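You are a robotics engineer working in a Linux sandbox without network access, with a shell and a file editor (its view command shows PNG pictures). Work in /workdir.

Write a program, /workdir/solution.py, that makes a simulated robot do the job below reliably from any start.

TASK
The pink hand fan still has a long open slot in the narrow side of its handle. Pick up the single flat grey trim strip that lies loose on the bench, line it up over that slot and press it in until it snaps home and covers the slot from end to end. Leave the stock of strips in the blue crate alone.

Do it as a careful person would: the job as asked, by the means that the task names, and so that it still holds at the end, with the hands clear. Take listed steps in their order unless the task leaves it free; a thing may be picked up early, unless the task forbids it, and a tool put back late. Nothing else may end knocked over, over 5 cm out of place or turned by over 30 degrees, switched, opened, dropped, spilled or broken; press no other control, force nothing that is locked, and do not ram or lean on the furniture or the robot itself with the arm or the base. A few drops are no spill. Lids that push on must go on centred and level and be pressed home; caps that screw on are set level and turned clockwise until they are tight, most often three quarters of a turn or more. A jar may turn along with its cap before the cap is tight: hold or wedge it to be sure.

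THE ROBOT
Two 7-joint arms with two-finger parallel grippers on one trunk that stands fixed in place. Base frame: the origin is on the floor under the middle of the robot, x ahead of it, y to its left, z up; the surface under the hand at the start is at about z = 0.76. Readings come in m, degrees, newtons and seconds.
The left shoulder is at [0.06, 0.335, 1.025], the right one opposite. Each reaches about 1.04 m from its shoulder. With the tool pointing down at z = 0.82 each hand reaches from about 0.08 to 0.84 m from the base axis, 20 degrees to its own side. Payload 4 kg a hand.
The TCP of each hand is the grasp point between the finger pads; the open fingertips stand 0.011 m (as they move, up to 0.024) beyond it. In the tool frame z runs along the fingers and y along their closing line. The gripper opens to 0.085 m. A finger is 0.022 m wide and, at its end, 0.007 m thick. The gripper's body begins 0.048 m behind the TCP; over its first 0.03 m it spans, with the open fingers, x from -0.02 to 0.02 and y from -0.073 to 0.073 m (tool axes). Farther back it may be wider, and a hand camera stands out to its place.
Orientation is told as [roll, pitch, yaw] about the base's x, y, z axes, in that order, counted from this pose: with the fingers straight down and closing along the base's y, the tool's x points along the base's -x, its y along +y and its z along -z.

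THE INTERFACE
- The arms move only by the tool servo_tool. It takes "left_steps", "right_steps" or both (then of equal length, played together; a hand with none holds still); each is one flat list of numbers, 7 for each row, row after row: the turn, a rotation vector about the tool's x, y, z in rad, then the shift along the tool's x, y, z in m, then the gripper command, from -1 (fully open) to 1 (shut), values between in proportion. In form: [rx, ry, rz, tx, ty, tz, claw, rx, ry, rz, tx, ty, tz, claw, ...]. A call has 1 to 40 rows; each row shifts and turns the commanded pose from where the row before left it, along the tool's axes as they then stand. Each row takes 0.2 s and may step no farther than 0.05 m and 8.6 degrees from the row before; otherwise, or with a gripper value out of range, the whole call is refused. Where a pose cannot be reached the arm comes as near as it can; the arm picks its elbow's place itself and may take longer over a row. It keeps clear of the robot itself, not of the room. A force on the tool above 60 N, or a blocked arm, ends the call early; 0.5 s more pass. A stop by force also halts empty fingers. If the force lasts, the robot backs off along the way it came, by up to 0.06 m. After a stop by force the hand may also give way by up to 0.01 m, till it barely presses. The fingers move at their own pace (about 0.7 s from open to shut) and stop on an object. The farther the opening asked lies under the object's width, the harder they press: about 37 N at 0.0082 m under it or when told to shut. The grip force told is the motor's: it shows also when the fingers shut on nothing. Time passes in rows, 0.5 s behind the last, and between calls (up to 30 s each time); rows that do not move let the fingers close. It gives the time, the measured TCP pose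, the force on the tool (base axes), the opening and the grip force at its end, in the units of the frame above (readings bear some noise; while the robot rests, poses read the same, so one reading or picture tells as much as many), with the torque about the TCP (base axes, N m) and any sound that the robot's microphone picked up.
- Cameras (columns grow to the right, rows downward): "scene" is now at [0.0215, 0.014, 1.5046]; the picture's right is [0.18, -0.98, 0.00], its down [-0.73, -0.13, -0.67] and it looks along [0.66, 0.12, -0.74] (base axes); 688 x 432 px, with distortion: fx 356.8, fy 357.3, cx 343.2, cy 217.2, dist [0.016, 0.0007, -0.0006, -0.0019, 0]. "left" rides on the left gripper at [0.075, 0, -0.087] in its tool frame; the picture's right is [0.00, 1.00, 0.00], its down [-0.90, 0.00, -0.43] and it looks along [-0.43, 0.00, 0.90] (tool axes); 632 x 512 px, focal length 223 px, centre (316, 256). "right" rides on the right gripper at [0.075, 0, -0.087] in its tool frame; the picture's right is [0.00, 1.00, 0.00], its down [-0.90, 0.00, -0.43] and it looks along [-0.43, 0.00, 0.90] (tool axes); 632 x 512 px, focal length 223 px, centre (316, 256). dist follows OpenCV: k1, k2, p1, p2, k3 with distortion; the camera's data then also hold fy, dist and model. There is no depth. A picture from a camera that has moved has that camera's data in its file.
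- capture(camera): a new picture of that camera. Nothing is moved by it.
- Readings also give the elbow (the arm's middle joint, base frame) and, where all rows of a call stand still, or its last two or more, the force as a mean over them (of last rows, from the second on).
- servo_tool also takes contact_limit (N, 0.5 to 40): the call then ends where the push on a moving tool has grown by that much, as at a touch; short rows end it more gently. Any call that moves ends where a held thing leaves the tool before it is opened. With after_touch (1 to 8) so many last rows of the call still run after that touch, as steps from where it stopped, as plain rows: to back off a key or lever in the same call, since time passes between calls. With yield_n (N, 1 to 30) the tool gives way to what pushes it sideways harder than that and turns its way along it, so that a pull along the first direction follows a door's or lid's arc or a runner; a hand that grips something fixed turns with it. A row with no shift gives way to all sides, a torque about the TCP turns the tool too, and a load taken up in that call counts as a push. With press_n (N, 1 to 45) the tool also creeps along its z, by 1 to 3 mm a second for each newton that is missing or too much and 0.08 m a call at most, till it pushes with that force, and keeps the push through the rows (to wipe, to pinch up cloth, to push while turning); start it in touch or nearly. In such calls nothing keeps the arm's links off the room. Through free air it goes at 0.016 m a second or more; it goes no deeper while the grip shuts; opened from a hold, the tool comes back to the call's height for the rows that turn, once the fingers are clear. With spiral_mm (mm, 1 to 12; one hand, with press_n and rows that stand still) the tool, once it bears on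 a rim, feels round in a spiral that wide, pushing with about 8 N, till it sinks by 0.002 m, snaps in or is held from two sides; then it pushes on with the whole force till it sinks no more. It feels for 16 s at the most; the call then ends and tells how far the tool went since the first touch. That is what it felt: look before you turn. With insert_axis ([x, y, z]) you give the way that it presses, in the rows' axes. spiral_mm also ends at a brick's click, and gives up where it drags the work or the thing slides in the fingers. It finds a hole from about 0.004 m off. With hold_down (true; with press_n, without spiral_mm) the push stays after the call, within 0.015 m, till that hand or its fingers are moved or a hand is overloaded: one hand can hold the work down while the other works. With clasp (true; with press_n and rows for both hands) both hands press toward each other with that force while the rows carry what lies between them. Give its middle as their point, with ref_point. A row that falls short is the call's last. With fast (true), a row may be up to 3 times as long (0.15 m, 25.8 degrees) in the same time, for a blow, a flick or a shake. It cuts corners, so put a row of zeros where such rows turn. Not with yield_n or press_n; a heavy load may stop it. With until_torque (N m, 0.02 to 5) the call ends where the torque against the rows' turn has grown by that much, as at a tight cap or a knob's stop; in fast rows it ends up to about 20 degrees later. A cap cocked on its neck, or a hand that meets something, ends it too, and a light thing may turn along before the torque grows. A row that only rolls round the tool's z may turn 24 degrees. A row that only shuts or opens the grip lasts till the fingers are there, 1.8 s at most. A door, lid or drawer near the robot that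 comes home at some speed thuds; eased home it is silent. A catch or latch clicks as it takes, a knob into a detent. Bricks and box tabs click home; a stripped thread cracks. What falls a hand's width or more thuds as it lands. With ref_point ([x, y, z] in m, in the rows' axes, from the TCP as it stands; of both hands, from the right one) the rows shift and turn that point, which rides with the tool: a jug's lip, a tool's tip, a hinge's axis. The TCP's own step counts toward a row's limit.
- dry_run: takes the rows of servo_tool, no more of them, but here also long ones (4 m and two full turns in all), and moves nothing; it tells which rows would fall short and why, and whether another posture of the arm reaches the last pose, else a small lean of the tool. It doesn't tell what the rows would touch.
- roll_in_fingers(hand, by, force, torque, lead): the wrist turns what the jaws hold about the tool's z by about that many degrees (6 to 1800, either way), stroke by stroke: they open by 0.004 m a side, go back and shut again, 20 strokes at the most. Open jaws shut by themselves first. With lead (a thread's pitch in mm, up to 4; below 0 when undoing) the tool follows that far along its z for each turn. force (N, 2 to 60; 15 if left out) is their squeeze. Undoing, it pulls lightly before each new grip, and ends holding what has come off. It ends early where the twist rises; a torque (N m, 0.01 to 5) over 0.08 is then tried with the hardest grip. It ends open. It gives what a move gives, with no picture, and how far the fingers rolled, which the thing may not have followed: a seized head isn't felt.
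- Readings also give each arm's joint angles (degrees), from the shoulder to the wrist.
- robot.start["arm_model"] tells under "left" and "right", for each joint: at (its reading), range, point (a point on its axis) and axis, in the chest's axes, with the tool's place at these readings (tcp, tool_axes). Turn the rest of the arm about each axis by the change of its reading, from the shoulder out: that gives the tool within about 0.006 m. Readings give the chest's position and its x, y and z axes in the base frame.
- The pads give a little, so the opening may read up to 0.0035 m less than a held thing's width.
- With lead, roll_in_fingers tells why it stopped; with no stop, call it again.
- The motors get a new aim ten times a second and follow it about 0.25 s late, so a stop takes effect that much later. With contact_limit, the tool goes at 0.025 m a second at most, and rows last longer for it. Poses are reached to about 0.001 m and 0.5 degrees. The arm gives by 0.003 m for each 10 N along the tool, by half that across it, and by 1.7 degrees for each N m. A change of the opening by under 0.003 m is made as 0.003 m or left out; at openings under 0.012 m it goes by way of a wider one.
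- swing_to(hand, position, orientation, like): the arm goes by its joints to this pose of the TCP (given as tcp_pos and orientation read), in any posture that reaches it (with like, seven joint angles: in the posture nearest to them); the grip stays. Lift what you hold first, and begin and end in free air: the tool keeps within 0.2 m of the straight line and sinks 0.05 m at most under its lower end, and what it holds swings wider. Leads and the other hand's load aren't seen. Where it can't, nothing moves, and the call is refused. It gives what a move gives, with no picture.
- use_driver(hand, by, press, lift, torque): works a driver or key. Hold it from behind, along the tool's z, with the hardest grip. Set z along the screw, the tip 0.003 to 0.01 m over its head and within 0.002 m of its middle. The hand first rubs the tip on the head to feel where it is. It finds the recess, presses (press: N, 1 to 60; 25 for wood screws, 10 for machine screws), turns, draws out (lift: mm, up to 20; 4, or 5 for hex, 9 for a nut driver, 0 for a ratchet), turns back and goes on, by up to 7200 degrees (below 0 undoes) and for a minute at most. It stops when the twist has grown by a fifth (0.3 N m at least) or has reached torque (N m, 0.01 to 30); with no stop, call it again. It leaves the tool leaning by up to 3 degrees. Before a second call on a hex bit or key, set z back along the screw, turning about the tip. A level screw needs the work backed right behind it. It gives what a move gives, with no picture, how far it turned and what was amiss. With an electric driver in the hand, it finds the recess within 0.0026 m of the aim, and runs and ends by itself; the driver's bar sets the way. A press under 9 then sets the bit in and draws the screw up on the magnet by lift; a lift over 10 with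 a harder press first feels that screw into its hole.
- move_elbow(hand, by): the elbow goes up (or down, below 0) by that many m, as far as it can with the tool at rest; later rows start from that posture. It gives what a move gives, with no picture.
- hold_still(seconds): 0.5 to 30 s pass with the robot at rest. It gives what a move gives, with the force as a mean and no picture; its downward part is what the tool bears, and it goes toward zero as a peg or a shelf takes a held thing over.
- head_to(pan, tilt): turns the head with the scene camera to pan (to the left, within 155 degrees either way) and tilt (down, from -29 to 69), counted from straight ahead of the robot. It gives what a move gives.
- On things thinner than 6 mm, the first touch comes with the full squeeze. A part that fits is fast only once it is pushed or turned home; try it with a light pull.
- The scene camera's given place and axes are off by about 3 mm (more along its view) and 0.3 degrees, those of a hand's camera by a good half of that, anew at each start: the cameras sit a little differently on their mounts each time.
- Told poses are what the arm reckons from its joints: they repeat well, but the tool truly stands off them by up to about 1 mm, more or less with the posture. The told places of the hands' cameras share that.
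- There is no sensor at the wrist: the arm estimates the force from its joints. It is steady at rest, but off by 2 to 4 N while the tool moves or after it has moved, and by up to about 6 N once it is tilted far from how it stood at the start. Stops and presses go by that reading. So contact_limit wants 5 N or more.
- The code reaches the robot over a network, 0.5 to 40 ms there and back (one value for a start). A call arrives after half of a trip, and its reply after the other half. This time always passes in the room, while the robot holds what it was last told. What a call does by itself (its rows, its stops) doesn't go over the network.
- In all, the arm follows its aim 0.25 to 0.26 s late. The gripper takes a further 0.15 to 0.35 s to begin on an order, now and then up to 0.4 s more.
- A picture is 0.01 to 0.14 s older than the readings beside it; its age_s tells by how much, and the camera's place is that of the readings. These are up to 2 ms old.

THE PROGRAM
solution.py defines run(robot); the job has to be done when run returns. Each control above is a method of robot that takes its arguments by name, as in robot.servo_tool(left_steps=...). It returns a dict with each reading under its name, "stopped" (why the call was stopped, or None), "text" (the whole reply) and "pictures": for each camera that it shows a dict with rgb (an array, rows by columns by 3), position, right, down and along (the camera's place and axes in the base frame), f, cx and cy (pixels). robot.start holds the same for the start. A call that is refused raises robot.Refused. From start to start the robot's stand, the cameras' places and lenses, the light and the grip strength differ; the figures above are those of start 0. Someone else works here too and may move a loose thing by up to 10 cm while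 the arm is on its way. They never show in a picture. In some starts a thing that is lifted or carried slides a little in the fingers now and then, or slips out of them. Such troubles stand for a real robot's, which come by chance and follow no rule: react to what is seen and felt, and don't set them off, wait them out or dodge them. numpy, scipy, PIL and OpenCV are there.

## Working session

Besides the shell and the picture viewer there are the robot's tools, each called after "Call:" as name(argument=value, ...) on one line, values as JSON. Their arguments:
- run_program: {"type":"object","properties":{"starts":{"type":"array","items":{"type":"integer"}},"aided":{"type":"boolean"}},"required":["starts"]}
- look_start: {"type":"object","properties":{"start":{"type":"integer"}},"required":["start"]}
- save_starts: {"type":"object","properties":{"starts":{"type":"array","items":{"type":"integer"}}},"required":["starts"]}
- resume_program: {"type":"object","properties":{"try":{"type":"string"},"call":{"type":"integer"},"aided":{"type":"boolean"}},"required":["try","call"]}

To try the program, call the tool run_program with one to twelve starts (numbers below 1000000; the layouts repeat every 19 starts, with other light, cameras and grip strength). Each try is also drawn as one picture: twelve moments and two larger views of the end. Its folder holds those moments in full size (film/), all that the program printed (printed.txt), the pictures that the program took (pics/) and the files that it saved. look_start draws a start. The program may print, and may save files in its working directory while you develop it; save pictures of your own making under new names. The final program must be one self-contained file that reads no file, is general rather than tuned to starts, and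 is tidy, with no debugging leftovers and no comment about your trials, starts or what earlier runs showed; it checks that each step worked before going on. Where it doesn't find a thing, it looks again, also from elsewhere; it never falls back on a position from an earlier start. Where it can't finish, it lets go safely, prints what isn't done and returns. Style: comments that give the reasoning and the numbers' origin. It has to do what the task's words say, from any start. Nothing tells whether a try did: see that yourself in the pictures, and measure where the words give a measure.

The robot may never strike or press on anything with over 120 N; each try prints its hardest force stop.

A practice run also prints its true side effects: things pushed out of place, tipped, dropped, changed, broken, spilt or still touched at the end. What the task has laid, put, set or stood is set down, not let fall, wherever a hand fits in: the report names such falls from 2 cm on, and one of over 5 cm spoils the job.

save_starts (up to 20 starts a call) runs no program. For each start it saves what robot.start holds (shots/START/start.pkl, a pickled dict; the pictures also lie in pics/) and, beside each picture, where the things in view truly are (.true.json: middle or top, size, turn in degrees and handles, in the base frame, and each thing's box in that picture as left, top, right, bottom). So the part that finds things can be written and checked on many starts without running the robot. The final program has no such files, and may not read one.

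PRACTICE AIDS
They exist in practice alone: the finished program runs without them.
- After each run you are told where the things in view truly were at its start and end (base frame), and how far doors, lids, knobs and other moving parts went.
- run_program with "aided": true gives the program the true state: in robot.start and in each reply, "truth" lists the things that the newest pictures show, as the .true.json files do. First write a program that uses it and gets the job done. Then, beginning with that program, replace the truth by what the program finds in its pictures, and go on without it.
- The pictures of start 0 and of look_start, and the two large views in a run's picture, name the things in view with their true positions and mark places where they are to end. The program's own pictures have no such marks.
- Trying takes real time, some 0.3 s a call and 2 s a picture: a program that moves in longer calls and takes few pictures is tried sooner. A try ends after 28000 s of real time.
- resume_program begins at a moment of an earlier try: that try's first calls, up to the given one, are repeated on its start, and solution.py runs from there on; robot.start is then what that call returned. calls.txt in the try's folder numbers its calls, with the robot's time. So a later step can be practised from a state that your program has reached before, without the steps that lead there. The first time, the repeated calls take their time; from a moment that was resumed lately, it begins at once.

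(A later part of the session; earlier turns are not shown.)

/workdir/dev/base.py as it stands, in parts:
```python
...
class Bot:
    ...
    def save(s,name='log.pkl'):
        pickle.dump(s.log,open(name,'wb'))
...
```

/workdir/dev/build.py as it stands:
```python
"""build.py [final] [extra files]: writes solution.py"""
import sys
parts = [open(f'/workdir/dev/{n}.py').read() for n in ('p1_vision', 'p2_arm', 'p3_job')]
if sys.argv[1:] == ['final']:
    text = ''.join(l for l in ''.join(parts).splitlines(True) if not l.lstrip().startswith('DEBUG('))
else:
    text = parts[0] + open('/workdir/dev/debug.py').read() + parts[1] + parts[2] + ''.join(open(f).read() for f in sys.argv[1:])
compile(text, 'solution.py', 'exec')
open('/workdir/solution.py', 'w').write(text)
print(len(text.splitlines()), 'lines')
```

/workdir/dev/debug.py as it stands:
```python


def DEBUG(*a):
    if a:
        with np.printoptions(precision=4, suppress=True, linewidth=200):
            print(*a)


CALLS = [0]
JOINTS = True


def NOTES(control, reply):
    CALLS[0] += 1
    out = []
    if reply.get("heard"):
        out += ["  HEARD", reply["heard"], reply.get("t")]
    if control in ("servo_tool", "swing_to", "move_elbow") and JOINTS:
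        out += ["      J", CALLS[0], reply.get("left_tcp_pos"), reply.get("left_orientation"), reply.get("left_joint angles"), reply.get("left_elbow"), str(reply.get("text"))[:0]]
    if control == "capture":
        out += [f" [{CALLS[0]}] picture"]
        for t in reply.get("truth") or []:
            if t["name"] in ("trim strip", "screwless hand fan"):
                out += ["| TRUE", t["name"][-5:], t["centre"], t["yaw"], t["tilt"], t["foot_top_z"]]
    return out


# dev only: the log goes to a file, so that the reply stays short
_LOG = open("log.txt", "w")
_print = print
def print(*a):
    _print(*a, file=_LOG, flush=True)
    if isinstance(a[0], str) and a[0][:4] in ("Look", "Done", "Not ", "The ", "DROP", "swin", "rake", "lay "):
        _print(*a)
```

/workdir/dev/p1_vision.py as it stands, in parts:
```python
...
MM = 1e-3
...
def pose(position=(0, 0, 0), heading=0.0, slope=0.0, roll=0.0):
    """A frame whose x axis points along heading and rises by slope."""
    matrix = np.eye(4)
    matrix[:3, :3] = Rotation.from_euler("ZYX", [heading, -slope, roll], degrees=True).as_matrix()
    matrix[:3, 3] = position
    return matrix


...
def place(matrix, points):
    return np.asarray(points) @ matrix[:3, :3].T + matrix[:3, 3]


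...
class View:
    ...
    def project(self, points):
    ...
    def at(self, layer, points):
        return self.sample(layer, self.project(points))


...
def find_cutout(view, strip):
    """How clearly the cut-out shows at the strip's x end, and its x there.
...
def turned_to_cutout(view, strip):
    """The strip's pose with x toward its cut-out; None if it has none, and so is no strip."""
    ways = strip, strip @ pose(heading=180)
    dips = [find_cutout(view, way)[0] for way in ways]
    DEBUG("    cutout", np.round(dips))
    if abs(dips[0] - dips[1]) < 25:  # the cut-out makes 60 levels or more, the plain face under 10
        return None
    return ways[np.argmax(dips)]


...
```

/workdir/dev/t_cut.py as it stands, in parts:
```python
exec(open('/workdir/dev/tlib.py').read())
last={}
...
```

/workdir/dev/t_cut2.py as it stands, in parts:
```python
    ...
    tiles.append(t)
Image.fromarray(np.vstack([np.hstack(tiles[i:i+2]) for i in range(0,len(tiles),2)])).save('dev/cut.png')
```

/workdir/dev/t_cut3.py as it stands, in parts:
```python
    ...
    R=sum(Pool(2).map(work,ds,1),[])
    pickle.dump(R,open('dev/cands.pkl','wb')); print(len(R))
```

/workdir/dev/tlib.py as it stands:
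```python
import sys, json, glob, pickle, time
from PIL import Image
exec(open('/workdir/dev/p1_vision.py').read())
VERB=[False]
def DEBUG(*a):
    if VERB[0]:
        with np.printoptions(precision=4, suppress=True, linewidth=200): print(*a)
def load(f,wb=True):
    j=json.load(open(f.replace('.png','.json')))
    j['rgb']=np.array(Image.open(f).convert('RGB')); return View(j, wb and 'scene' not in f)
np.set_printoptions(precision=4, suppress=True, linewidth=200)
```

```bash
cd /workdir && cat > dev/t_cut4.py <<'EOF'
exec(open('/workdir/dev/tlib.py').read())
R=pickle.load(open('dev/cands.pkl','rb'))
def old(view,strip):
    along, across = np.array([-4, 0, 4])[:, None] * MM, np.linspace(-2.5, 2.5, 5) * MM
    dips = []
    for end in (1, -1):
        patch = np.stack(np.broadcast_arrays(end * (32.2*MM + along), across, 0), -1)
        before, middle, after = view.at("blue", place(strip, patch)).mean(1)
        dips.append((before + after) / 2 - middle)
    d=dips[0]-dips[1]
    return 0 if abs(d)<20 else int(np.sign(d))
tiles=[];cache={};acc=[];rej=[]
for p,flat,s,share,dz,st in R:
    if share<(0.72 if flat else 0.52) or (flat and abs(dz)>0.013): continue
    if p not in cache: cache={p:load(p)}
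    v=cache[p]
    o=old(v,s); t=turned_to_cutout(v,s); n=0 if t is None else (1 if np.allclose(t,s) else -1)
    d=[round(float(find_cutout(v,w)[0])) for w in (s,s@pose(heading=180))]
    (acc if n else rej).append((abs(d[0]-d[1]),d,flat,p[5:]))
    if o!=n:
        print(len(tiles),p[5:],'flat' if flat else 'fan',round(share,2),round(dz*1e3),'old',o,'new',n,d)
        xs,ys=np.meshgrid(np.arange(-60,60,0.4)*MM,np.arange(18,-18,-0.4)*MM)
        px=v.project(place(s,np.stack([xs,ys,0*xs],-1))).astype(np.float32)
        t=cv2.remap(v.picture['rgb'],px[...,0],px[...,1],cv2.INTER_CUBIC)
        cv2.putText(t,f"{len(tiles)} {'flat' if flat else 'fan'} o{o} n{n}",(2,12),0,0.45,(255,255,0),1); tiles.append(t)
print(len(acc),len(rej)); print('accepted low',sorted(acc)[:12]); print('rejected high',sorted(rej)[-8:])
while len(tiles)%5: tiles.append(0*tiles[0])
Image.fromarray(np.vstack([np.hstack(tiles[i:i+5]) for i in range(0,len(tiles),5)])).save('dev/cut.png')
EOF
python3 dev/t_cut4.py
```

```text
0 030_start0/pics/108_left.png fan 0.98 2 old 0 new 1 [92, 0]
1 030_start0/pics/116_left.png fan 1.0 1 old 0 new 1 [95, 0]
2 031_start1/pics/069_left.png fan 0.64 0 old 0 new 1 [70, 2]
3 031_start1/pics/082_left.png fan 0.77 0 old -1 new 1 [72, 3]
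4 031_start1/pics/095_left.png fan 0.67 0 old -1 new 1 [68, 3]
5 031_start10/pics/043_left.png fan 0.77 0 old -1 new 1 [67, 4]
6 031_start10/pics/056_left.png fan 0.75 0 old 0 new 1 [72, 3]
7 031_start10/pics/071_left.png fan 0.73 0 old -1 new 1 [67, 3]
8 031_start10/pics/084_left.png fan 0.77 1 old 0 new 1 [68, 1]
9 031_start10/pics/097_left.png fan 0.77 0 old -1 new 1 [69, 5]
10 031_start10/pics/109_left.png fan 0.72 0 old -1 new 1 [59, 3]
11 031_start10/pics/121_left.png fan 0.77 1 old -1 new 1 [79, 3]
12 031_start10/pics/132_left.png fan 0.77 0 old 0 new 1 [78, 5]
13 031_start10/pics/145_left.png fan 0.76 0 old -1 new 1 [66, 4]
14 031_start10/pics/156_left.png fan 0.78 0 old -1 new 1 [71, 3]
15 031_start10/pics/167_left.png fan 0.76 0 old -1 new 1 [68, 2]
16 031_start10/pics/178_left.png fan 0.72 1 old -1 new 1 [65, 3]
17 031_start10/pics/189_left.png fan 0.78 0 old 0 new 1 [58, 3]
18 031_start10/pics/201_left.png fan 0.79 0 old 0 new 1 [78, 3]
19 031_start10/pics/212_left.png fan 0.77 -1 old -1 new 1 [67, 4]
20 031_start10/pics/223_left.png fan 0.73 0 old -1 new 1 [62, 3]
21 031_start10/pics/234_left.png fan 0.79 0 old 0 new 1 [73, 3]
22 031_start10/pics/245_left.png fan 0.77 0 old 0 new 1 [66, 5]
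23 031_start10/pics/257_left.png fan 0.75 0 old -1 new 1 [77, 3]
24 031_start10/pics/268_left.png fan 0.79 0 old 0 new 1 [75, 2]
25 031_start10/pics/278_left.png fan 0.79 0 old 0 new 1 [76, 6]
26 031_start10/pics/289_left.png fan 0.75 1 old 0 new 1 [74, 3]
27 031_start10/pics/300_left.png fan 0.77 0 old -1 new 1 [72, 3]
28 040_start36/pics/040_left.png fan 0.68 1 old 0 new 1 [179, 0]
29 041_start31/pics/084_left.png flat 0.8 4 old -1 new 0 [1, 0]
30 041_start32/pics/038_left.png flat 0.77 12 old 1 new -1 [1, 108]
31 041_start32/pics/040_left.png flat 0.9 -2 old 1 new -1 [1, 83]
32 041_start32/pics/053_left.png flat 0.78 4 old 1 new -1 [0, 99]
33 041_start32/pics/066_left.png flat 0.83 1 old 1 new -1 [1, 71]
34 041_start32/pics/079_left.png flat 0.82 1 old 1 new -1 [1, 95]
35 041_start32/pics/092_left.png flat 0.79 2 old 1 new -1 [1, 78]
36 041_start32/pics/161_left.png flat 0.83 -3 old 1 new -1 [0, 68]
37 041_start32/pics/280_left.png flat 0.8 1 old -1 new 1 [112, 0]
38 041_start32/pics/288_left.png flat 0.77 1 old 1 new -1 [1, 110]
39 041_start36/pics/068_left.png flat 0.81 -3 old 1 new -1 [0, 163]
1133 51
accepted low [(48, [49, 1], False, '041_start36/pics/151_right.png'), (50, [51, 1], False, '039_start20/pics/079_left.png'), (55, [58, 3], False, '031_start10/pics/189_left.png'), (56, [0, 56], False, '052_start92058/pics/211_right.png'), (56, [59, 3], False, '031_start10/pics/109_left.png'), (59, [62, 3], False, '031_start10/pics/223_left.png'), (61, [62, 1], False, '031_start10/pics/063_left.png'), (61, [66, 5], False, '031_start10/pics/245_left.png'), (62, [65, 3], False, '031_start10/pics/178_left.png'), (62, [66, 4], False, '031_start10/pics/145_left.png'), (63, [63, 0], False, '039_start20/pics/081_left.png'), (63, [63, 0], False, '039_start20/pics/091_left.png')]
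rejected high [(10, [0, 10], True, '030_start0/pics/141_left.png'), (10, [0, 10], True, '030_start0/pics/172_left.png'), (10, [0, 10], True, '032_start0/pics/059_left.png'), (11, [0, 11], True, '030_start0/pics/037_left.png'), (11, [1, 12], True, '032_start0/pics/086_left.png'), (12, [21, 9], True, '044_start31/pics/122_left.png'), (15, [16, 1], True, '041_start31/pics/120_right.png'), (16, [17, 1], True, '041_start31/pics/048_left.png')]
```

View /workdir/dev/cut.png

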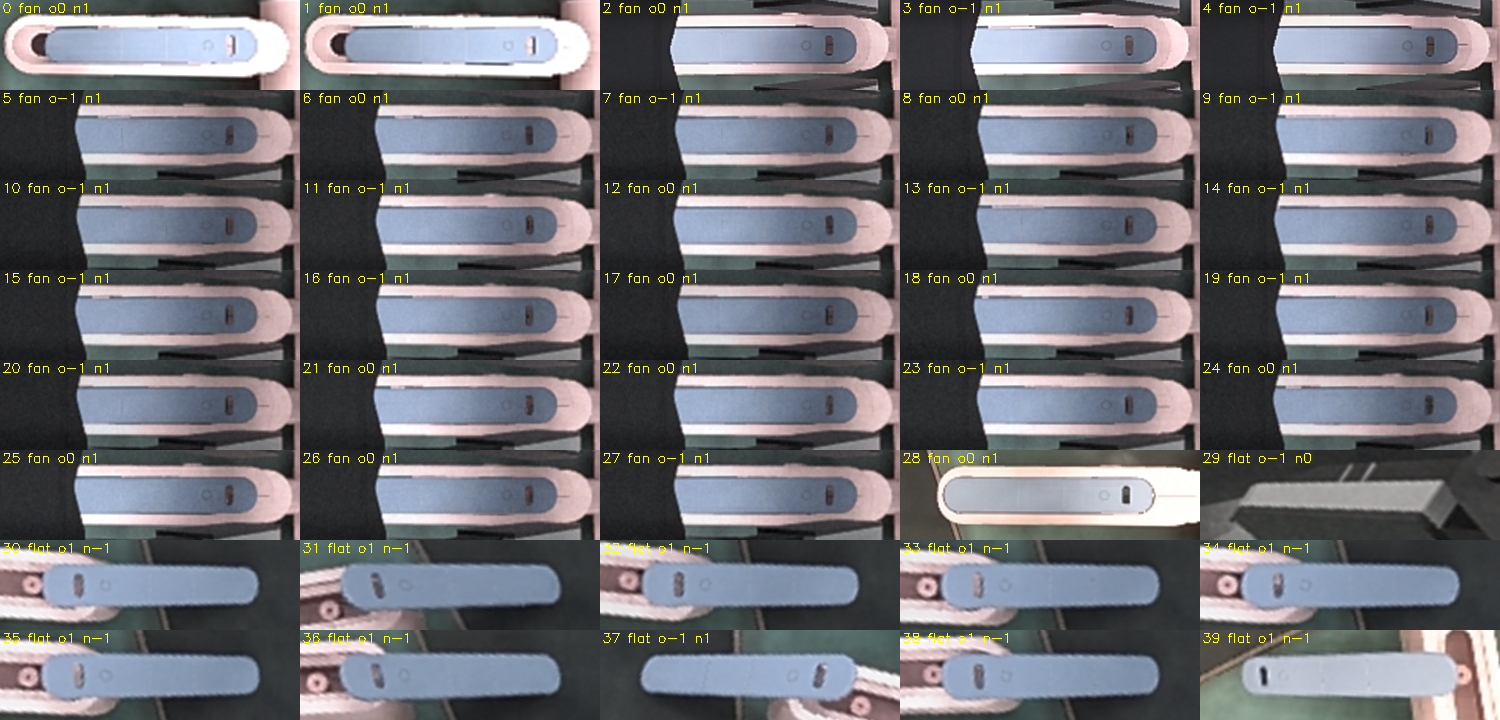

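```bash
cd /workdir && sed -i 's/    if abs(dips\[0\] - dips\[1\]) < 25:  # the cut-out makes 60 levels or more, the plain face under 10/    if abs(dips[0] - dips[1]) < 30:  # the cut-out makes about 50 or more, other things under 20/' dev/p1_vision.py && sed -n '/^def find_cutout/,/^def see_flat/p' dev/p1_vision.py; cat dev/x_drop.py; cat dev/log.sh
```

```text
def find_cutout(view, strip):
    """How clearly the cut-out shows at the strip's x end, and its x there.

    It is darker or less blue than the face 4 mm to either side. It is sought over 10 mm, since a
    strip that lies tilted is placed less well along its length.
    """
    grid = level_grid((CUTOUT_X - 9 * MM, CUTOUT_X + 9 * MM, -2.5 * MM, 2.6 * MM), 0, 0.25 * MM)
    dips = 0
    for layer in ("blue", "bluish"):
        profile = gaussian_filter1d(view.at(layer, place(strip, grid)).mean(0), 3)
        dips += np.maximum(np.minimum(profile[:-32], profile[32:]) - profile[16:-16], 0)
    return dips.max(), grid[0, 16 + dips.argmax(), 0]


def turned_to_cutout(view, strip):
    """The strip's pose with x toward its cut-out; None if it has none, and so is no strip."""
    ways = strip, strip @ pose(heading=180)
    dips = [find_cutout(view, way)[0] for way in ways]
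    DEBUG("    cutout", np.round(dips))
    if abs(dips[0] - dips[1]) < 30:  # the cut-out makes about 50 or more, other things under 20
        return None
    return ways[np.argmax(dips)]


def shows_ring(view, strip):
    """Whether the outer face is up. Needs a view from 0.15 m or nearer."""
    turns = np.radians(np.arange(0, 360, 15))
    circle = np.stack([np.cos(turns), np.sin(turns), 0 * turns], -1)
    circles = (RING_RADIUS + np.array([-1.1, 0, 1.1]) * MM)[:, None, None] * circle
    expected = pose((find_cutout(view, strip)[1] - CUTOUT_X + RING_X, 0, 0))
    contrasts = []
    for centre in level_grid(around(expected, 0.9 * MM), 0, 0.3 * MM).reshape(-1, 3):
        inside, on, outside = view.at("grey", place(strip, centre + circles)).mean(1)
        contrasts.append(((inside + outside) / 2 - on) / max(on, 50))
    DEBUG("    ring", round(max(contrasts), 3))
    return max(contrasts) > 0.02  # even blurred, the ring is 3 % darker; grain makes about 1 %


def see_flat_strip(view, near):


# dev only: the first seatings drop the strip on purpose, to try the recoveries
_seat = Job.seat
def seat(self):
    self.dropped = getattr(self, "dropped", 0) + 1
    if self.dropped > DROPS or self.swung:
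        return _seat(self)
    rng = np.random.default_rng()
    x, y, gap, yaw, roll = SCENARIO(rng)
    print("DROP", np.round([x, y, gap, yaw, roll], 1))
    arm = self.arm
    target = self.over_rim(self.slot @ pose((x * MM, y * MM, 0), yaw, 0, roll) @ np.linalg.inv(self.grip), gap * MM)
    arm.rise(max(self.bench + CARRY_HEIGHT, target[2, 3]))
    arm.go(at_height(target, max(self.bench + CARRY_HEIGHT, target[2, 3])), target, step=0.02)
    arm.fingers(30 * MM)
    arm.fingers(30 * MM)
    raise Setback("dropped on purpose")
Job.seat = seat
#!/bin/bash
# short log of runs: log.sh 022 [start]
for d in /workdir/runs/$1_start${2:-*}; do echo "=== $d"; grep -v "^    \|fan?\|flat?\|  press\|changed by\|landed\|  grip\|  off\|pinched" $(ls $d/log.txt $d/*/log.txt $d/printed.txt 2>/dev/null | head -1) | awk '{ if ($0 ~ /picture/) { t=$0; sub(/^ \[[0-9]+\] picture/,"",t); if (t!=last && t ~ /strip/) print; last=t } else print }' | cut -c1-${W:-175}; done
```

```bash
cd /workdir && cat > dev/s_near.py <<'EOF'

DROPS = 1
def SCENARIO(rng):
    return rng.choice([-1, 1]) * rng.uniform(3, 16), rng.uniform(-1.5, 1.5), rng.uniform(3, 7), rng.uniform(-4, 4), 0
EOF
python3 dev/build.py dev/x_drop.py dev/s_near.py
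```

```text
1166 lines
```

Call:
run_program(starts=[0,1,2,5,10,12,31,36,83086,61084], aided=true)

```text
start 0: the program ran to its end; ended at 109 s after 63 calls; force stops 0; side effects: none; picture: runs/056_start0/film.png
truly, at the start (base frame, m): screwless hand fan middle [0.813, -0.079, 0.783], turned -18.0 degrees; trim strip middle [0.72, 0.05, 0.761], turned -90.0 degrees; charging cable middle [0.814, -0.17, 0.763]; red work block middle [0.85, -0.3, 0.775], turned -88.0 degrees
truly, at the end (base frame, m): screwless hand fan middle [0.813, -0.078, 0.783], turned -18.0 degrees
truly, parts that move: fan head turns from 0 (shut) to 80 (open) degrees: 0 at the start, 0 to 0.4 on the way, 0.4 at the end; fan button slides from 0 (shut) to 1 (open) mm: -0 at the start, -0 to -0 on the way, -0 at the end; driver bit turns from 0 (shut) to 360 (open) degrees: -0 at the start, -0 to -0 on the way, -0 at the end
DROP [ 3.6 -1.5  4.4 -2.2  0. ]
Looking again: dropped on purpose
Done: the strip has snapped home and covers the slot.

start 1: the program ran to its end; ended at 89 s after 49 calls; force stops 0; side effects: none; picture: runs/056_start1/film.png
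truly, at the start (base frame, m): screwless hand fan middle [0.713, -0.079, 0.783], turned -18.0 degrees; charging cable middle [0.714, -0.17, 0.763]; trim strip middle [0.62, 0.05, 0.761], turned -90.0 degrees; red work block middle [0.75, -0.3, 0.775], turned -88.0 degrees; small screwdriver middle [0.791, -0.375, 0.764], turned -78.0 degrees; fan head middle [0.797, -0.106, 0.788], turned to 0.0 degrees (shut 0.0, open 80.0); driver bit middle [0.653, -0.511, 0.777], turned to -0.0 degrees (shut 0.0, open 360.0); charging plug middle [0.81, -0.171, 0.765], turned -91.0 degrees
truly, at the end (base frame, m): screwless hand fan middle [0.713, -0.079, 0.783], turned -18.0 degrees; driver bit middle [0.653, -0.511, 0.777], turned to -0.0 degrees (shut 0.0, open 360.0)
truly, parts that move: fan head turns from 0 (shut) to 80 (open) degrees: 0 at the start, 0 to 0 on the way, 0 at the end; driver bit turns from 0 (shut) to 360 (open) degrees: -0 at the start, -0 to -0 on the way, -0 at the end; fan button slides from 0 (shut) to 1 (open) mm: -0 at the start, -0 to -0 on the way, -0 at the end
DROP [3.9 0.4 6.  1.  0. ]
Looking again: dropped on purpose
Done: the strip has snapped home and covers the slot.

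start 2: the program ran to its end; ended at 103 s after 62 calls; force stops 0; side effects: none; picture: runs/056_start2/film.png
truly, at the start (base frame, m): screwless hand fan middle [0.763, -0.079, 0.783], turned -18.0 degrees; charging cable middle [0.764, -0.17, 0.763]; trim strip middle [0.67, 0.05, 0.761], turned -90.0 degrees; red work block middle [0.8, -0.3, 0.775], turned -88.0 degrees; fan head middle [0.847, -0.106, 0.788], turned to 0.0 degrees (shut 0.0, open 80.0); charging plug middle [0.86, -0.171, 0.765], turned -91.0 degrees; driver bit middle [0.703, -0.511, 0.777], turned to -0.0 degrees (shut 0.0, open 360.0)
truly, at the end (base frame, m): screwless hand fan middle [0.763, -0.079, 0.783], turned -18.0 degrees; driver bit middle [0.703, -0.511, 0.777], turned to -0.0 degrees (shut 0.0, open 360.0); small screw middle [0.708, -0.357, 0.761], turned 30.0 degrees
truly, parts that move: fan head turns from 0 (shut) to 80 (open) degrees: 0 at the start, 0 to 0.1 on the way, 0.1 at the end; driver bit turns from 0 (shut) to 360 (open) degrees: -0 at the start, -0 to -0 on the way, -0 at the end; fan button slides from 0 (shut) to 1 (open) mm: -0 at the start, -0 to -0 on the way, -0 at the end
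DROP [13.3 -0.1  6.9 -0.4  0. ]
Looking again: dropped on purpose
Done: the strip has snapped home and covers the slot.

start 5: the program ran to its end; ended at 245 s after 137 calls; force stops 0; side effects: none; picture: runs/056_start5/film.png
truly, at the start (base frame, m): screwless hand fan middle [0.763, -0.079, 0.783], turned -18.0 degrees; trim strip middle [0.67, 0.05, 0.761], turned -90.0 degrees; charging cable middle [0.764, -0.17, 0.763]; red work block middle [0.8, -0.3, 0.775], turned -88.0 degrees; driver bit middle [0.703, -0.511, 0.777], turned to -0.0 degrees (shut 0.0, open 360.0); small screwdriver middle [0.841, -0.375, 0.764], turned -78.0 degrees
truly, at the end (base frame, m): screwless hand fan middle [0.763, -0.078, 0.783], turned -19.0 degrees; driver bit middle [0.703, -0.511, 0.777], turned to -0.0 degrees (shut 0.0, open 360.0)
truly, parts that move: driver bit turns from 0 (shut) to 360 (open) degrees: -0 at the start, -0 to -0 on the way, -0 at the end; fan head turns from 0 (shut) to 80 (open) degrees: 0 at the start, 0 to 0 on the way, 0 at the end; fan button slides from 0 (shut) to 1 (open) mm: -0 at the start, -0 to -0 on the way, -0 at the end; fan impeller turns from 0 (shut) to 360 (open) degrees: -0 at the start, -0 to -0 on the way, -0 at the end; start lever turns from 0 (shut) to 6 (open) degrees: -0 at the start, -0 to -0 on the way, -0 at the end
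DROP [-3.9 -0.3  6.8 -2.7  0. ]
Looking again: dropped on purpose
Looking again: the strip lies askew on the slot
Looking again: the strip is not made out on the slot
rake [-0.03   -0.022  -0.0145] [88.5044 32.      0.    ]
lay down False [ 0.55   -0.15    0.7699]
Done: the strip has snapped home and covers the slot.

start 10: the program ran to its end; ended at 99 s after 58 calls; force stops 0; side effects: none; picture: runs/056_start10/film.png
truly, at the start (base frame, m): screwless hand fan middle [0.713, -0.079, 0.783], turned -18.0 degrees; trim strip middle [0.62, 0.05, 0.761], turned -90.0 degrees
truly, at the end (base frame, m): screwless hand fan middle [0.713, -0.079, 0.783], turned -18.0 degrees; driver bit middle [0.653, -0.511, 0.777], turned to -0.0 degrees (shut 0.0, open 360.0); small screw middle [0.658, -0.357, 0.761], turned 30.0 degrees
truly, parts that move: driver bit turns from 0 (shut) to 360 (open) degrees: -0 at the start, -0 to -0 on the way, -0 at the end; fan head turns from 0 (shut) to 80 (open) degrees: 0 at the start, 0 to 0 on the way, 0 at the end; fan button slides from 0 (shut) to 1 (open) mm: -0 at the start, -0 to -0 on the way, -0 at the end
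DROP [14.4 -1.   4.4 -0.5  0. ]
Looking again: dropped on purpose
Done: the strip has snapped home and covers the slot.

start 12: the program ran to its end; ended at 102 s after 60 calls; force stops 0; side effects: none; picture: runs/056_start12/film.png
truly, at the start (base frame, m): screwless hand fan middle [0.813, -0.079, 0.783], turned -18.0 degrees; trim strip middle [0.72, 0.05, 0.761], turned -90.0 degrees; charging cable middle [0.814, -0.17, 0.763]
truly, at the end (base frame, m): screwless hand fan middle [0.813, -0.077, 0.783], turned -19.0 degrees
truly, parts that move: fan head turns from 0 (shut) to 80 (open) degrees: 0 at the start, 0 to 0 on the way, 0 at the end; fan button slides from 0 (shut) to 1 (open) mm: -0 at the start, -0 to -0 on the way, -0 at the end; driver bit turns from 0 (shut) to 360 (open) degrees: -0 at the start, -0 to -0 on the way, -0 at the end
DROP [-6.  -0.5  5.3 -2.3  0. ]
Looking again: dropped on purpose
Done: the strip has snapped home and covers the slot.

start 31: the program ran to its end; ended at 119 s after 67 calls; force stops 0; side effects: none; picture: runs/056_start31/film.png
truly, at the start (base frame, m): screwless hand fan middle [0.813, -0.079, 0.783], turned -18.0 degrees; trim strip middle [0.72, 0.05, 0.761], turned -90.0 degrees
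truly, at the end (base frame, m): screwless hand fan middle [0.813, -0.079, 0.783], turned -18.0 degrees
truly, parts that move: fan head turns from 0 (shut) to 80 (open) degrees: 0 at the start, 0 to 0 on the way, 0 at the end; fan button slides from 0 (shut) to 1 (open) mm: -0 at the start, -0 to -0 on the way, -0 at the end; driver bit turns from 0 (shut) to 360 (open) degrees: -0 at the start, -0 to -0 on the way, -0 at the end
DROP [13.  -0.3  6.6 -1.3  0. ]
Looking again: dropped on purpose
Done: the strip has snapped home and covers the slot.

start 36: the program ran to its end; ended at 109 s after 64 calls; force stops 0; side effects: none; picture: runs/056_start36/film.png
truly, at the start (base frame, m): screwless hand fan middle [0.763, -0.079, 0.783], turned -18.0 degrees; trim strip middle [0.67, 0.05, 0.761], turned -90.0 degrees; driver bit middle [0.703, -0.511, 0.777], turned to -0.0 degrees (shut 0.0, open 360.0); red work block middle [0.8, -0.3, 0.775], turned -88.0 degrees; small screwdriver middle [0.841, -0.375, 0.764], turned -78.0 degrees; charging cable middle [0.764, -0.17, 0.763]; charging plug middle [0.86, -0.171, 0.765], turned -91.0 degrees; fan head middle [0.847, -0.106, 0.788], turned to 0.0 degrees (shut 0.0, open 80.0); electric screwdriver middle [0.714, -0.648, 0.779], turned -85.0 degrees; start lever middle [0.743, -0.647, 0.779], turned to -0.0 degrees (shut 0.0, open 6.0)
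truly, at the end (base frame, m): screwless hand fan middle [0.763, -0.079, 0.783], turned -18.0 degrees; driver bit middle [0.703, -0.511, 0.777], turned to -0.0 degrees (shut 0.0, open 360.0)
truly, parts that move: driver bit turns from 0 (shut) to 360 (open) degrees: -0 at the start, -0 to -0 on the way, -0 at the end; fan head turns from 0 (shut) to 80 (open) degrees: 0 at the start, 0 to 0 on the way, 0 at the end; start lever turns from 0 (shut) to 6 (open) degrees: -0 at the start, -0 to -0 on the way, -0 at the end; fan button slides from 0 (shut) to 1 (open) mm: -0 at the start, -0 to -0 on the way, -0 at the end
DROP [11.7 -0.1  6.  -3.   0. ]
Looking again: dropped on purpose
Done: the strip has snapped home and covers the slot.

start 83086: the program ran to its end; ended at 101 s after 57 calls; force stops 0; side effects: none; picture: runs/056_start83086/film.png
truly, at the start (base frame, m): screwless hand fan middle [0.763, -0.078, 0.783], turned -18.0 degrees; trim strip middle [0.67, 0.05, 0.761], turned -90.0 degrees
truly, at the end (base frame, m): screwless hand fan middle [0.763, -0.078, 0.783], turned -18.0 degrees; driver bit middle [0.703, -0.511, 0.777], turned to -0.0 degrees (shut 0.0, open 360.0); small screw middle [0.708, -0.357, 0.761], turned 30.0 degrees
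truly, parts that move: driver bit turns from 0 (shut) to 360 (open) degrees: -0 at the start, -0 to -0 on the way, -0 at the end; fan head turns from 0 (shut) to 80 (open) degrees: 0 at the start, 0 to 0 on the way, 0 at the end; fan button slides from 0 (shut) to 1 (open) mm: -0 at the start, -0 to -0 on the way, -0 at the end
DROP [-12.5  -1.4   3.9   1.    0. ]
Looking again: dropped on purpose
Done: the strip has snapped home and covers the slot.

start 61084: the program ran to its end; ended at 132 s after 77 calls; force stops 0; side effects: none; picture: runs/056_start61084/film.png
truly, at the start (base frame, m): screwless hand fan middle [0.763, -0.078, 0.783], turned -18.0 degrees; trim strip middle [0.67, 0.05, 0.761], turned -90.0 degrees
truly, at the end (base frame, m): screwless hand fan middle [0.763, -0.079, 0.783], turned -18.0 degrees; driver bit middle [0.703, -0.511, 0.777], turned to -0.0 degrees (shut 0.0, open 360.0)
truly, parts that move: driver bit turns from 0 (shut) to 360 (open) degrees: -0 at the start, -0 to -0 on the way, -0 at the end; fan head turns from 0 (shut) to 80 (open) degrees: 0 at the start, 0 to 0.1 on the way, 0.1 at the end; fan button slides from 0 (shut) to 1 (open) mm: -0 at the start, -0 to -0 on the way, -0 at the end
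DROP [15.   0.2  3.4 -2.7  0. ]
Looking again: dropped on purpose
Looking again: the fingers missed the strip
Done: the strip has snapped home and covers the slot.
```

```bash
cd /workdir && grep -v "^      J\|flat?\|  fan?\|fit 120\|fit 132 grey" runs/056_start5/log.txt | cut -c1-230 | sed -n 10,110p
```

```text
    cutout [  1. 156.]
    ring 0.053
  stopped: stopped in row 15 (left hand): the force on the tool changed by as much as was asked; the commanded  [0.6705 0.0489 0.7598]
  stopped: stopped in row 5 (left hand): the force on the tool changed by as much as was asked; the commanded p [0.6705 0.049  0.7598]
  pinched 0.0144 29.9 bench 0.7598420350431827
DROP [-3.9 -0.3  6.8 -2.7  0. ]
Looking again: dropped on purpose
  unwind [-22.8   6.2 -10.9  98.    1.5  75.8 111.5] [-22.7   6.3 -10.4  98.3   1.1  75.5 111.9]
 [27] picture | TRUE d fan [0.763, -0.079, 0.783] -18.0 3 [0.76, 0.806] | TRUE strip [0.75, -0.074, 0.803] -19.0 2 [0.8, 0.806]
    fit 152 grey 0.97 [ 4.03 -0.73 -0.25  2.13  0.02 -0.    0.2 ]
 [29] picture | TRUE d fan [0.763, -0.079, 0.783] -18.0 3 [0.76, 0.806] | TRUE strip [0.75, -0.074, 0.803] -19.0 2 [0.8, 0.806]
    cutout [0. 0.]
    cutout [0. 0.]
    cutout [0. 1.]
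  on fan? strip_t 0.9 [ 0.7516 -0.0743  0.8011] -17.87032292665344
    fit 132 bluish 0.97 [ 0.14 -0.03 -1.67 -0.73 -0.2  -0.02  0.34]
    cutout [134.   0.]
found on the fan [ 0.7518 -0.0744  0.7994] [-18.5993   3.023   -0.0956] slot [ 0.7536 -0.0753  0.7991] [-17.8703   3.2171  -0.1202]
hold left [-0. 32.  0.]
 [31] picture | TRUE d fan [0.763, -0.079, 0.783] -18.0 3 [0.76, 0.806] | TRUE strip [0.75, -0.074, 0.803] -19.0 2 [0.8, 0.806]
  on fan? strip_t 0.89 [ 0.7516 -0.0743  0.8011] -17.87032292665344
    fit 132 bluish 0.98 [-0.04 -0.2   1.59 -0.85 -0.13 -0.01  0.07]
    cutout [96.  0.]
 [34] picture | TRUE d fan [0.763, -0.079, 0.783] -18.0 3 [0.76, 0.806] | TRUE strip [0.75, -0.074, 0.803] -19.0 2 [0.8, 0.806]
  on fan? strip_t 0.79 [ 0.7516 -0.0753  0.8011] -17.87032292665344
    fit 132 bluish 0.94 [-0.33  0.01  1.54 -0.63 -0.19  0.03  0.28]
    cutout [121.   0.]
    ring 0.056
 [36] picture | TRUE d fan [0.763, -0.079, 0.783] -18.0 3 [0.76, 0.806] | TRUE strip [0.75, -0.074, 0.803] -19.0 2 [0.8, 0.806]
    fit 152 grey 1.0 [ 0.32  0.07 -0.    0.03  0.05 -0.01 -0.  ]
  on fan? strip_t 0.82 [ 0.7509 -0.0743  0.8012] -17.842454685243332
    fit 132 bluish 0.98 [ 0.09 -0.07 -0.26 -0.68 -0.07  0.03  0.27]
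    cutout [140.   0.]
  covers (array([-2.95, -0.04,  1.74]), array([-0.68, -0.07,  0.03]))
Looking again: the strip lies askew on the slot
  unwind [-16.1   6.1  -3.   98.6   0.3  75.3 113.1] [-22.7   6.3 -10.4  98.3   1.1  75.5 111.9]
 [39] picture | TRUE d fan [0.763, -0.079, 0.783] -18.0 3 [0.76, 0.806] | TRUE strip [0.75, -0.074, 0.803] -19.0 2 [0.8, 0.806]
    fit 152 grey 0.97 [ 2.17 -0.15  1.19  2.23  0.06  0.    0.26]
 [41] picture | TRUE d fan [0.763, -0.079, 0.783] -18.0 3 [0.76, 0.806] | TRUE strip [0.75, -0.074, 0.803] -19.0 2 [0.8, 0.806]
    cutout [0. 0.]
    cutout [0. 0.]
    cutout [0. 0.]
  on fan? strip_t 0.89 [ 0.7515 -0.0741  0.8024] -17.761584491240193
    fit 132 bluish 1.0 [-0.42 -0.09 -1.61 -0.84 -0.24 -0.03  0.16]
    cutout [132.   1.]
found on the fan [ 0.7512 -0.0741  0.8006] [-18.6003   3.0175  -0.106 ] slot [ 0.7555 -0.0741  0.8004] [-17.7616   3.2603  -0.1235]
hold left [ 0. 32. -0.]
 [43] picture | TRUE d fan [0.763, -0.079, 0.783] -18.0 3 [0.76, 0.806] | TRUE strip [0.75, -0.074, 0.803] -19.0 2 [0.8, 0.806]
  on fan? strip_t 0.91 [ 0.7515 -0.0751  0.8024] -17.761584491240193
    fit 132 bluish 0.99 [-0.61 -0.02  0.28 -0.75 -0.12  0.   -0.04]
    cutout [135.   0.]
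 [46] picture | TRUE d fan [0.763, -0.079, 0.783] -18.0 3 [0.76, 0.806] | TRUE strip [0.75, -0.074, 0.803] -19.0 2 [0.8, 0.806]
  on fan? strip_t 0.79 [ 0.7515 -0.0751  0.8024] -17.761584491240193
    fit 132 bluish 0.95 [-0.17  0.01  0.46 -0.79 -0.05  0.02  0.29]
    cutout [118.   0.]
    ring 0.057
  landed [-0.97 -0.13  0.37] -0.2
  landed [-0.11  0.11 -0.32] 0.6
  landed [-0.04 -0.19  0.06] -0.3
  pinched 0.0144 24.2 bench 0.7598420350431827
  landed [ 0.05 -0.3  -0.52] 0.28
 [58] picture | TRUE d fan [0.763, -0.078, 0.783] -19.0 3 [0.76, 0.806] | TRUE strip [0.733, -0.098, 0.788] -88.0 42 [0.759, 0.818]
    fit 152 grey 0.93 [-1.49 -0.58 -1.31 -0.51  0.04 -0.    0.05]
  on fan? strip_t 0.56 [ 0.739  -0.1042  0.8011] -78.27468381022497
  on fan? strip_t 0.35 [ 0.761  -0.0562  0.8011] -18.27468381022496
  on fan? strip_t 0.34 [ 0.853  -0.1682  0.8011] -90.27468381022493
  on fan? strip_t 0.32 [ 0.838  -0.0702  0.8011] -3.274683810224964
  covers False
Looking again: the strip is not made out on the slot
  unwind [ -9.5   5.8   4.2  99.1  -0.5  75.1 113.7] [-22.7   6.3 -10.4  98.3   1.1  75.5 111.9]
 [61] picture | TRUE d fan [0.763, -0.078, 0.783] -19.0 3 [0.76, 0.806] | TRUE strip [0.733, -0.098, 0.788] -88.0 42 [0.759, 0.818]
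 [63] picture | TRUE d fan [0.763, -0.078, 0.783] -19.0 3 [0.76, 0.806] | TRUE strip [0.733, -0.098, 0.788] -88.0 42 [0.759, 0.818]
    cutout [2. 1.]
    cutout [ 0. 20.]
    cutout [0. 0.]
  on fan? strip_t 0.64 [ 0.7341 -0.1063  0.8013] -90.3090515409141
  on fan? strip_t 0.37 [ 0.8371 -0.0713  0.8013] -15.309051540914115
  on fan? strip_t 0.36 [ 0.7831 -0.0743  0.8013] -30.309051540914123
  on fan? strip_t 0.24 [ 0.8441 -0.1433  0.8013] -57.30905154091411
  on fan? upright 0.28 [ 0.8411 -0.1743  0.8083] -90.3090515409141
  on fan? upright 0.28 [ 0.7341 -0.1023  0.8083] -87.30905154091411
  on fan? upright 0.26 [ 0.8371 -0.0733  0.8083] -9.309051540914115
  on fan? upright 0.19 [ 0.7731 -0.0703  0.8083] -18.30905154091412
 [65] picture | TRUE d fan [0.763, -0.078, 0.783] -19.0 3 [0.76, 0.806] | TRUE strip [0.733, -0.098, 0.788] -88.0 42 [0.759, 0.818]
    cutout [4. 0.]
    cutout [0. 2.]
    cutout [ 1. 20.]
  on fan? strip_t 0.55 [ 0.7411 -0.1063  0.8013] -78.3090515409141
  on fan? strip_t 0.42 [ 0.7841 -0.0763  0.8013] -27.309051540914115
  on fan? strip_t 0.4 [ 0.7711 -0.0463  0.8013] -18.30905154091412
  on fan? strip_t 0.36 [ 0.8531 -0.0863  0.8013] -45.30905154091411
  on fan? upright 0.31 [ 0.7811 -0.0693  0.8083] -21.30905154091412
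  on fan? upright 0.28 [ 0.7431 -0.1003  0.8083] -75.30905154091411
  on fan? upright 0.24 [ 0.8301 -0.0673  0.8083] -18.30905154091412
  on fan? upright 0.16 [ 0.8411 -0.1303  0.8083] -69.30905154091413
 [67] picture | TRUE d fan [0.763, -0.078, 0.783] -19.0 3 [0.76, 0.806] | TRUE strip [0.733, -0.098, 0.788] -88.0 42 [0.759, 0.818]
    cutout [ 0. 68.]
    cutout [0. 1.]
  on fan? strip_t 0.75 [ 0.7301 -0.1033  0.8013] -99.3090515409141
  on fan? strip_t 0.4 [ 0.8531 -0.0723  0.8013] -0.3090515409141154
  on fan? strip_t 0.37 [ 0.8531 -0.1213  0.8013] -0.3090515409141154
```

```bash
cd /workdir && cat dev/s_mix.py && python3 dev/build.py dev/x_drop.py dev/s_mix.py
```

```text
DROPS = 3
def SCENARIO(rng):
    k = rng.integers(3)
    if k == 0:
        return rng.uniform(-25, 14), rng.uniform(-5, 5), rng.uniform(5, 9), rng.normal(0, 8), rng.uniform(-8, 8)
    if k == 1:
        return rng.uniform(-110, -45), rng.uniform(-8, 8), rng.uniform(8, 22), rng.normal(0, 8), rng.uniform(-15, 15)
    return rng.uniform(-25, -3), rng.uniform(-1, 1), rng.uniform(3, 8), rng.normal(0, 1), rng.uniform(-4, 4)
1170 lines
```

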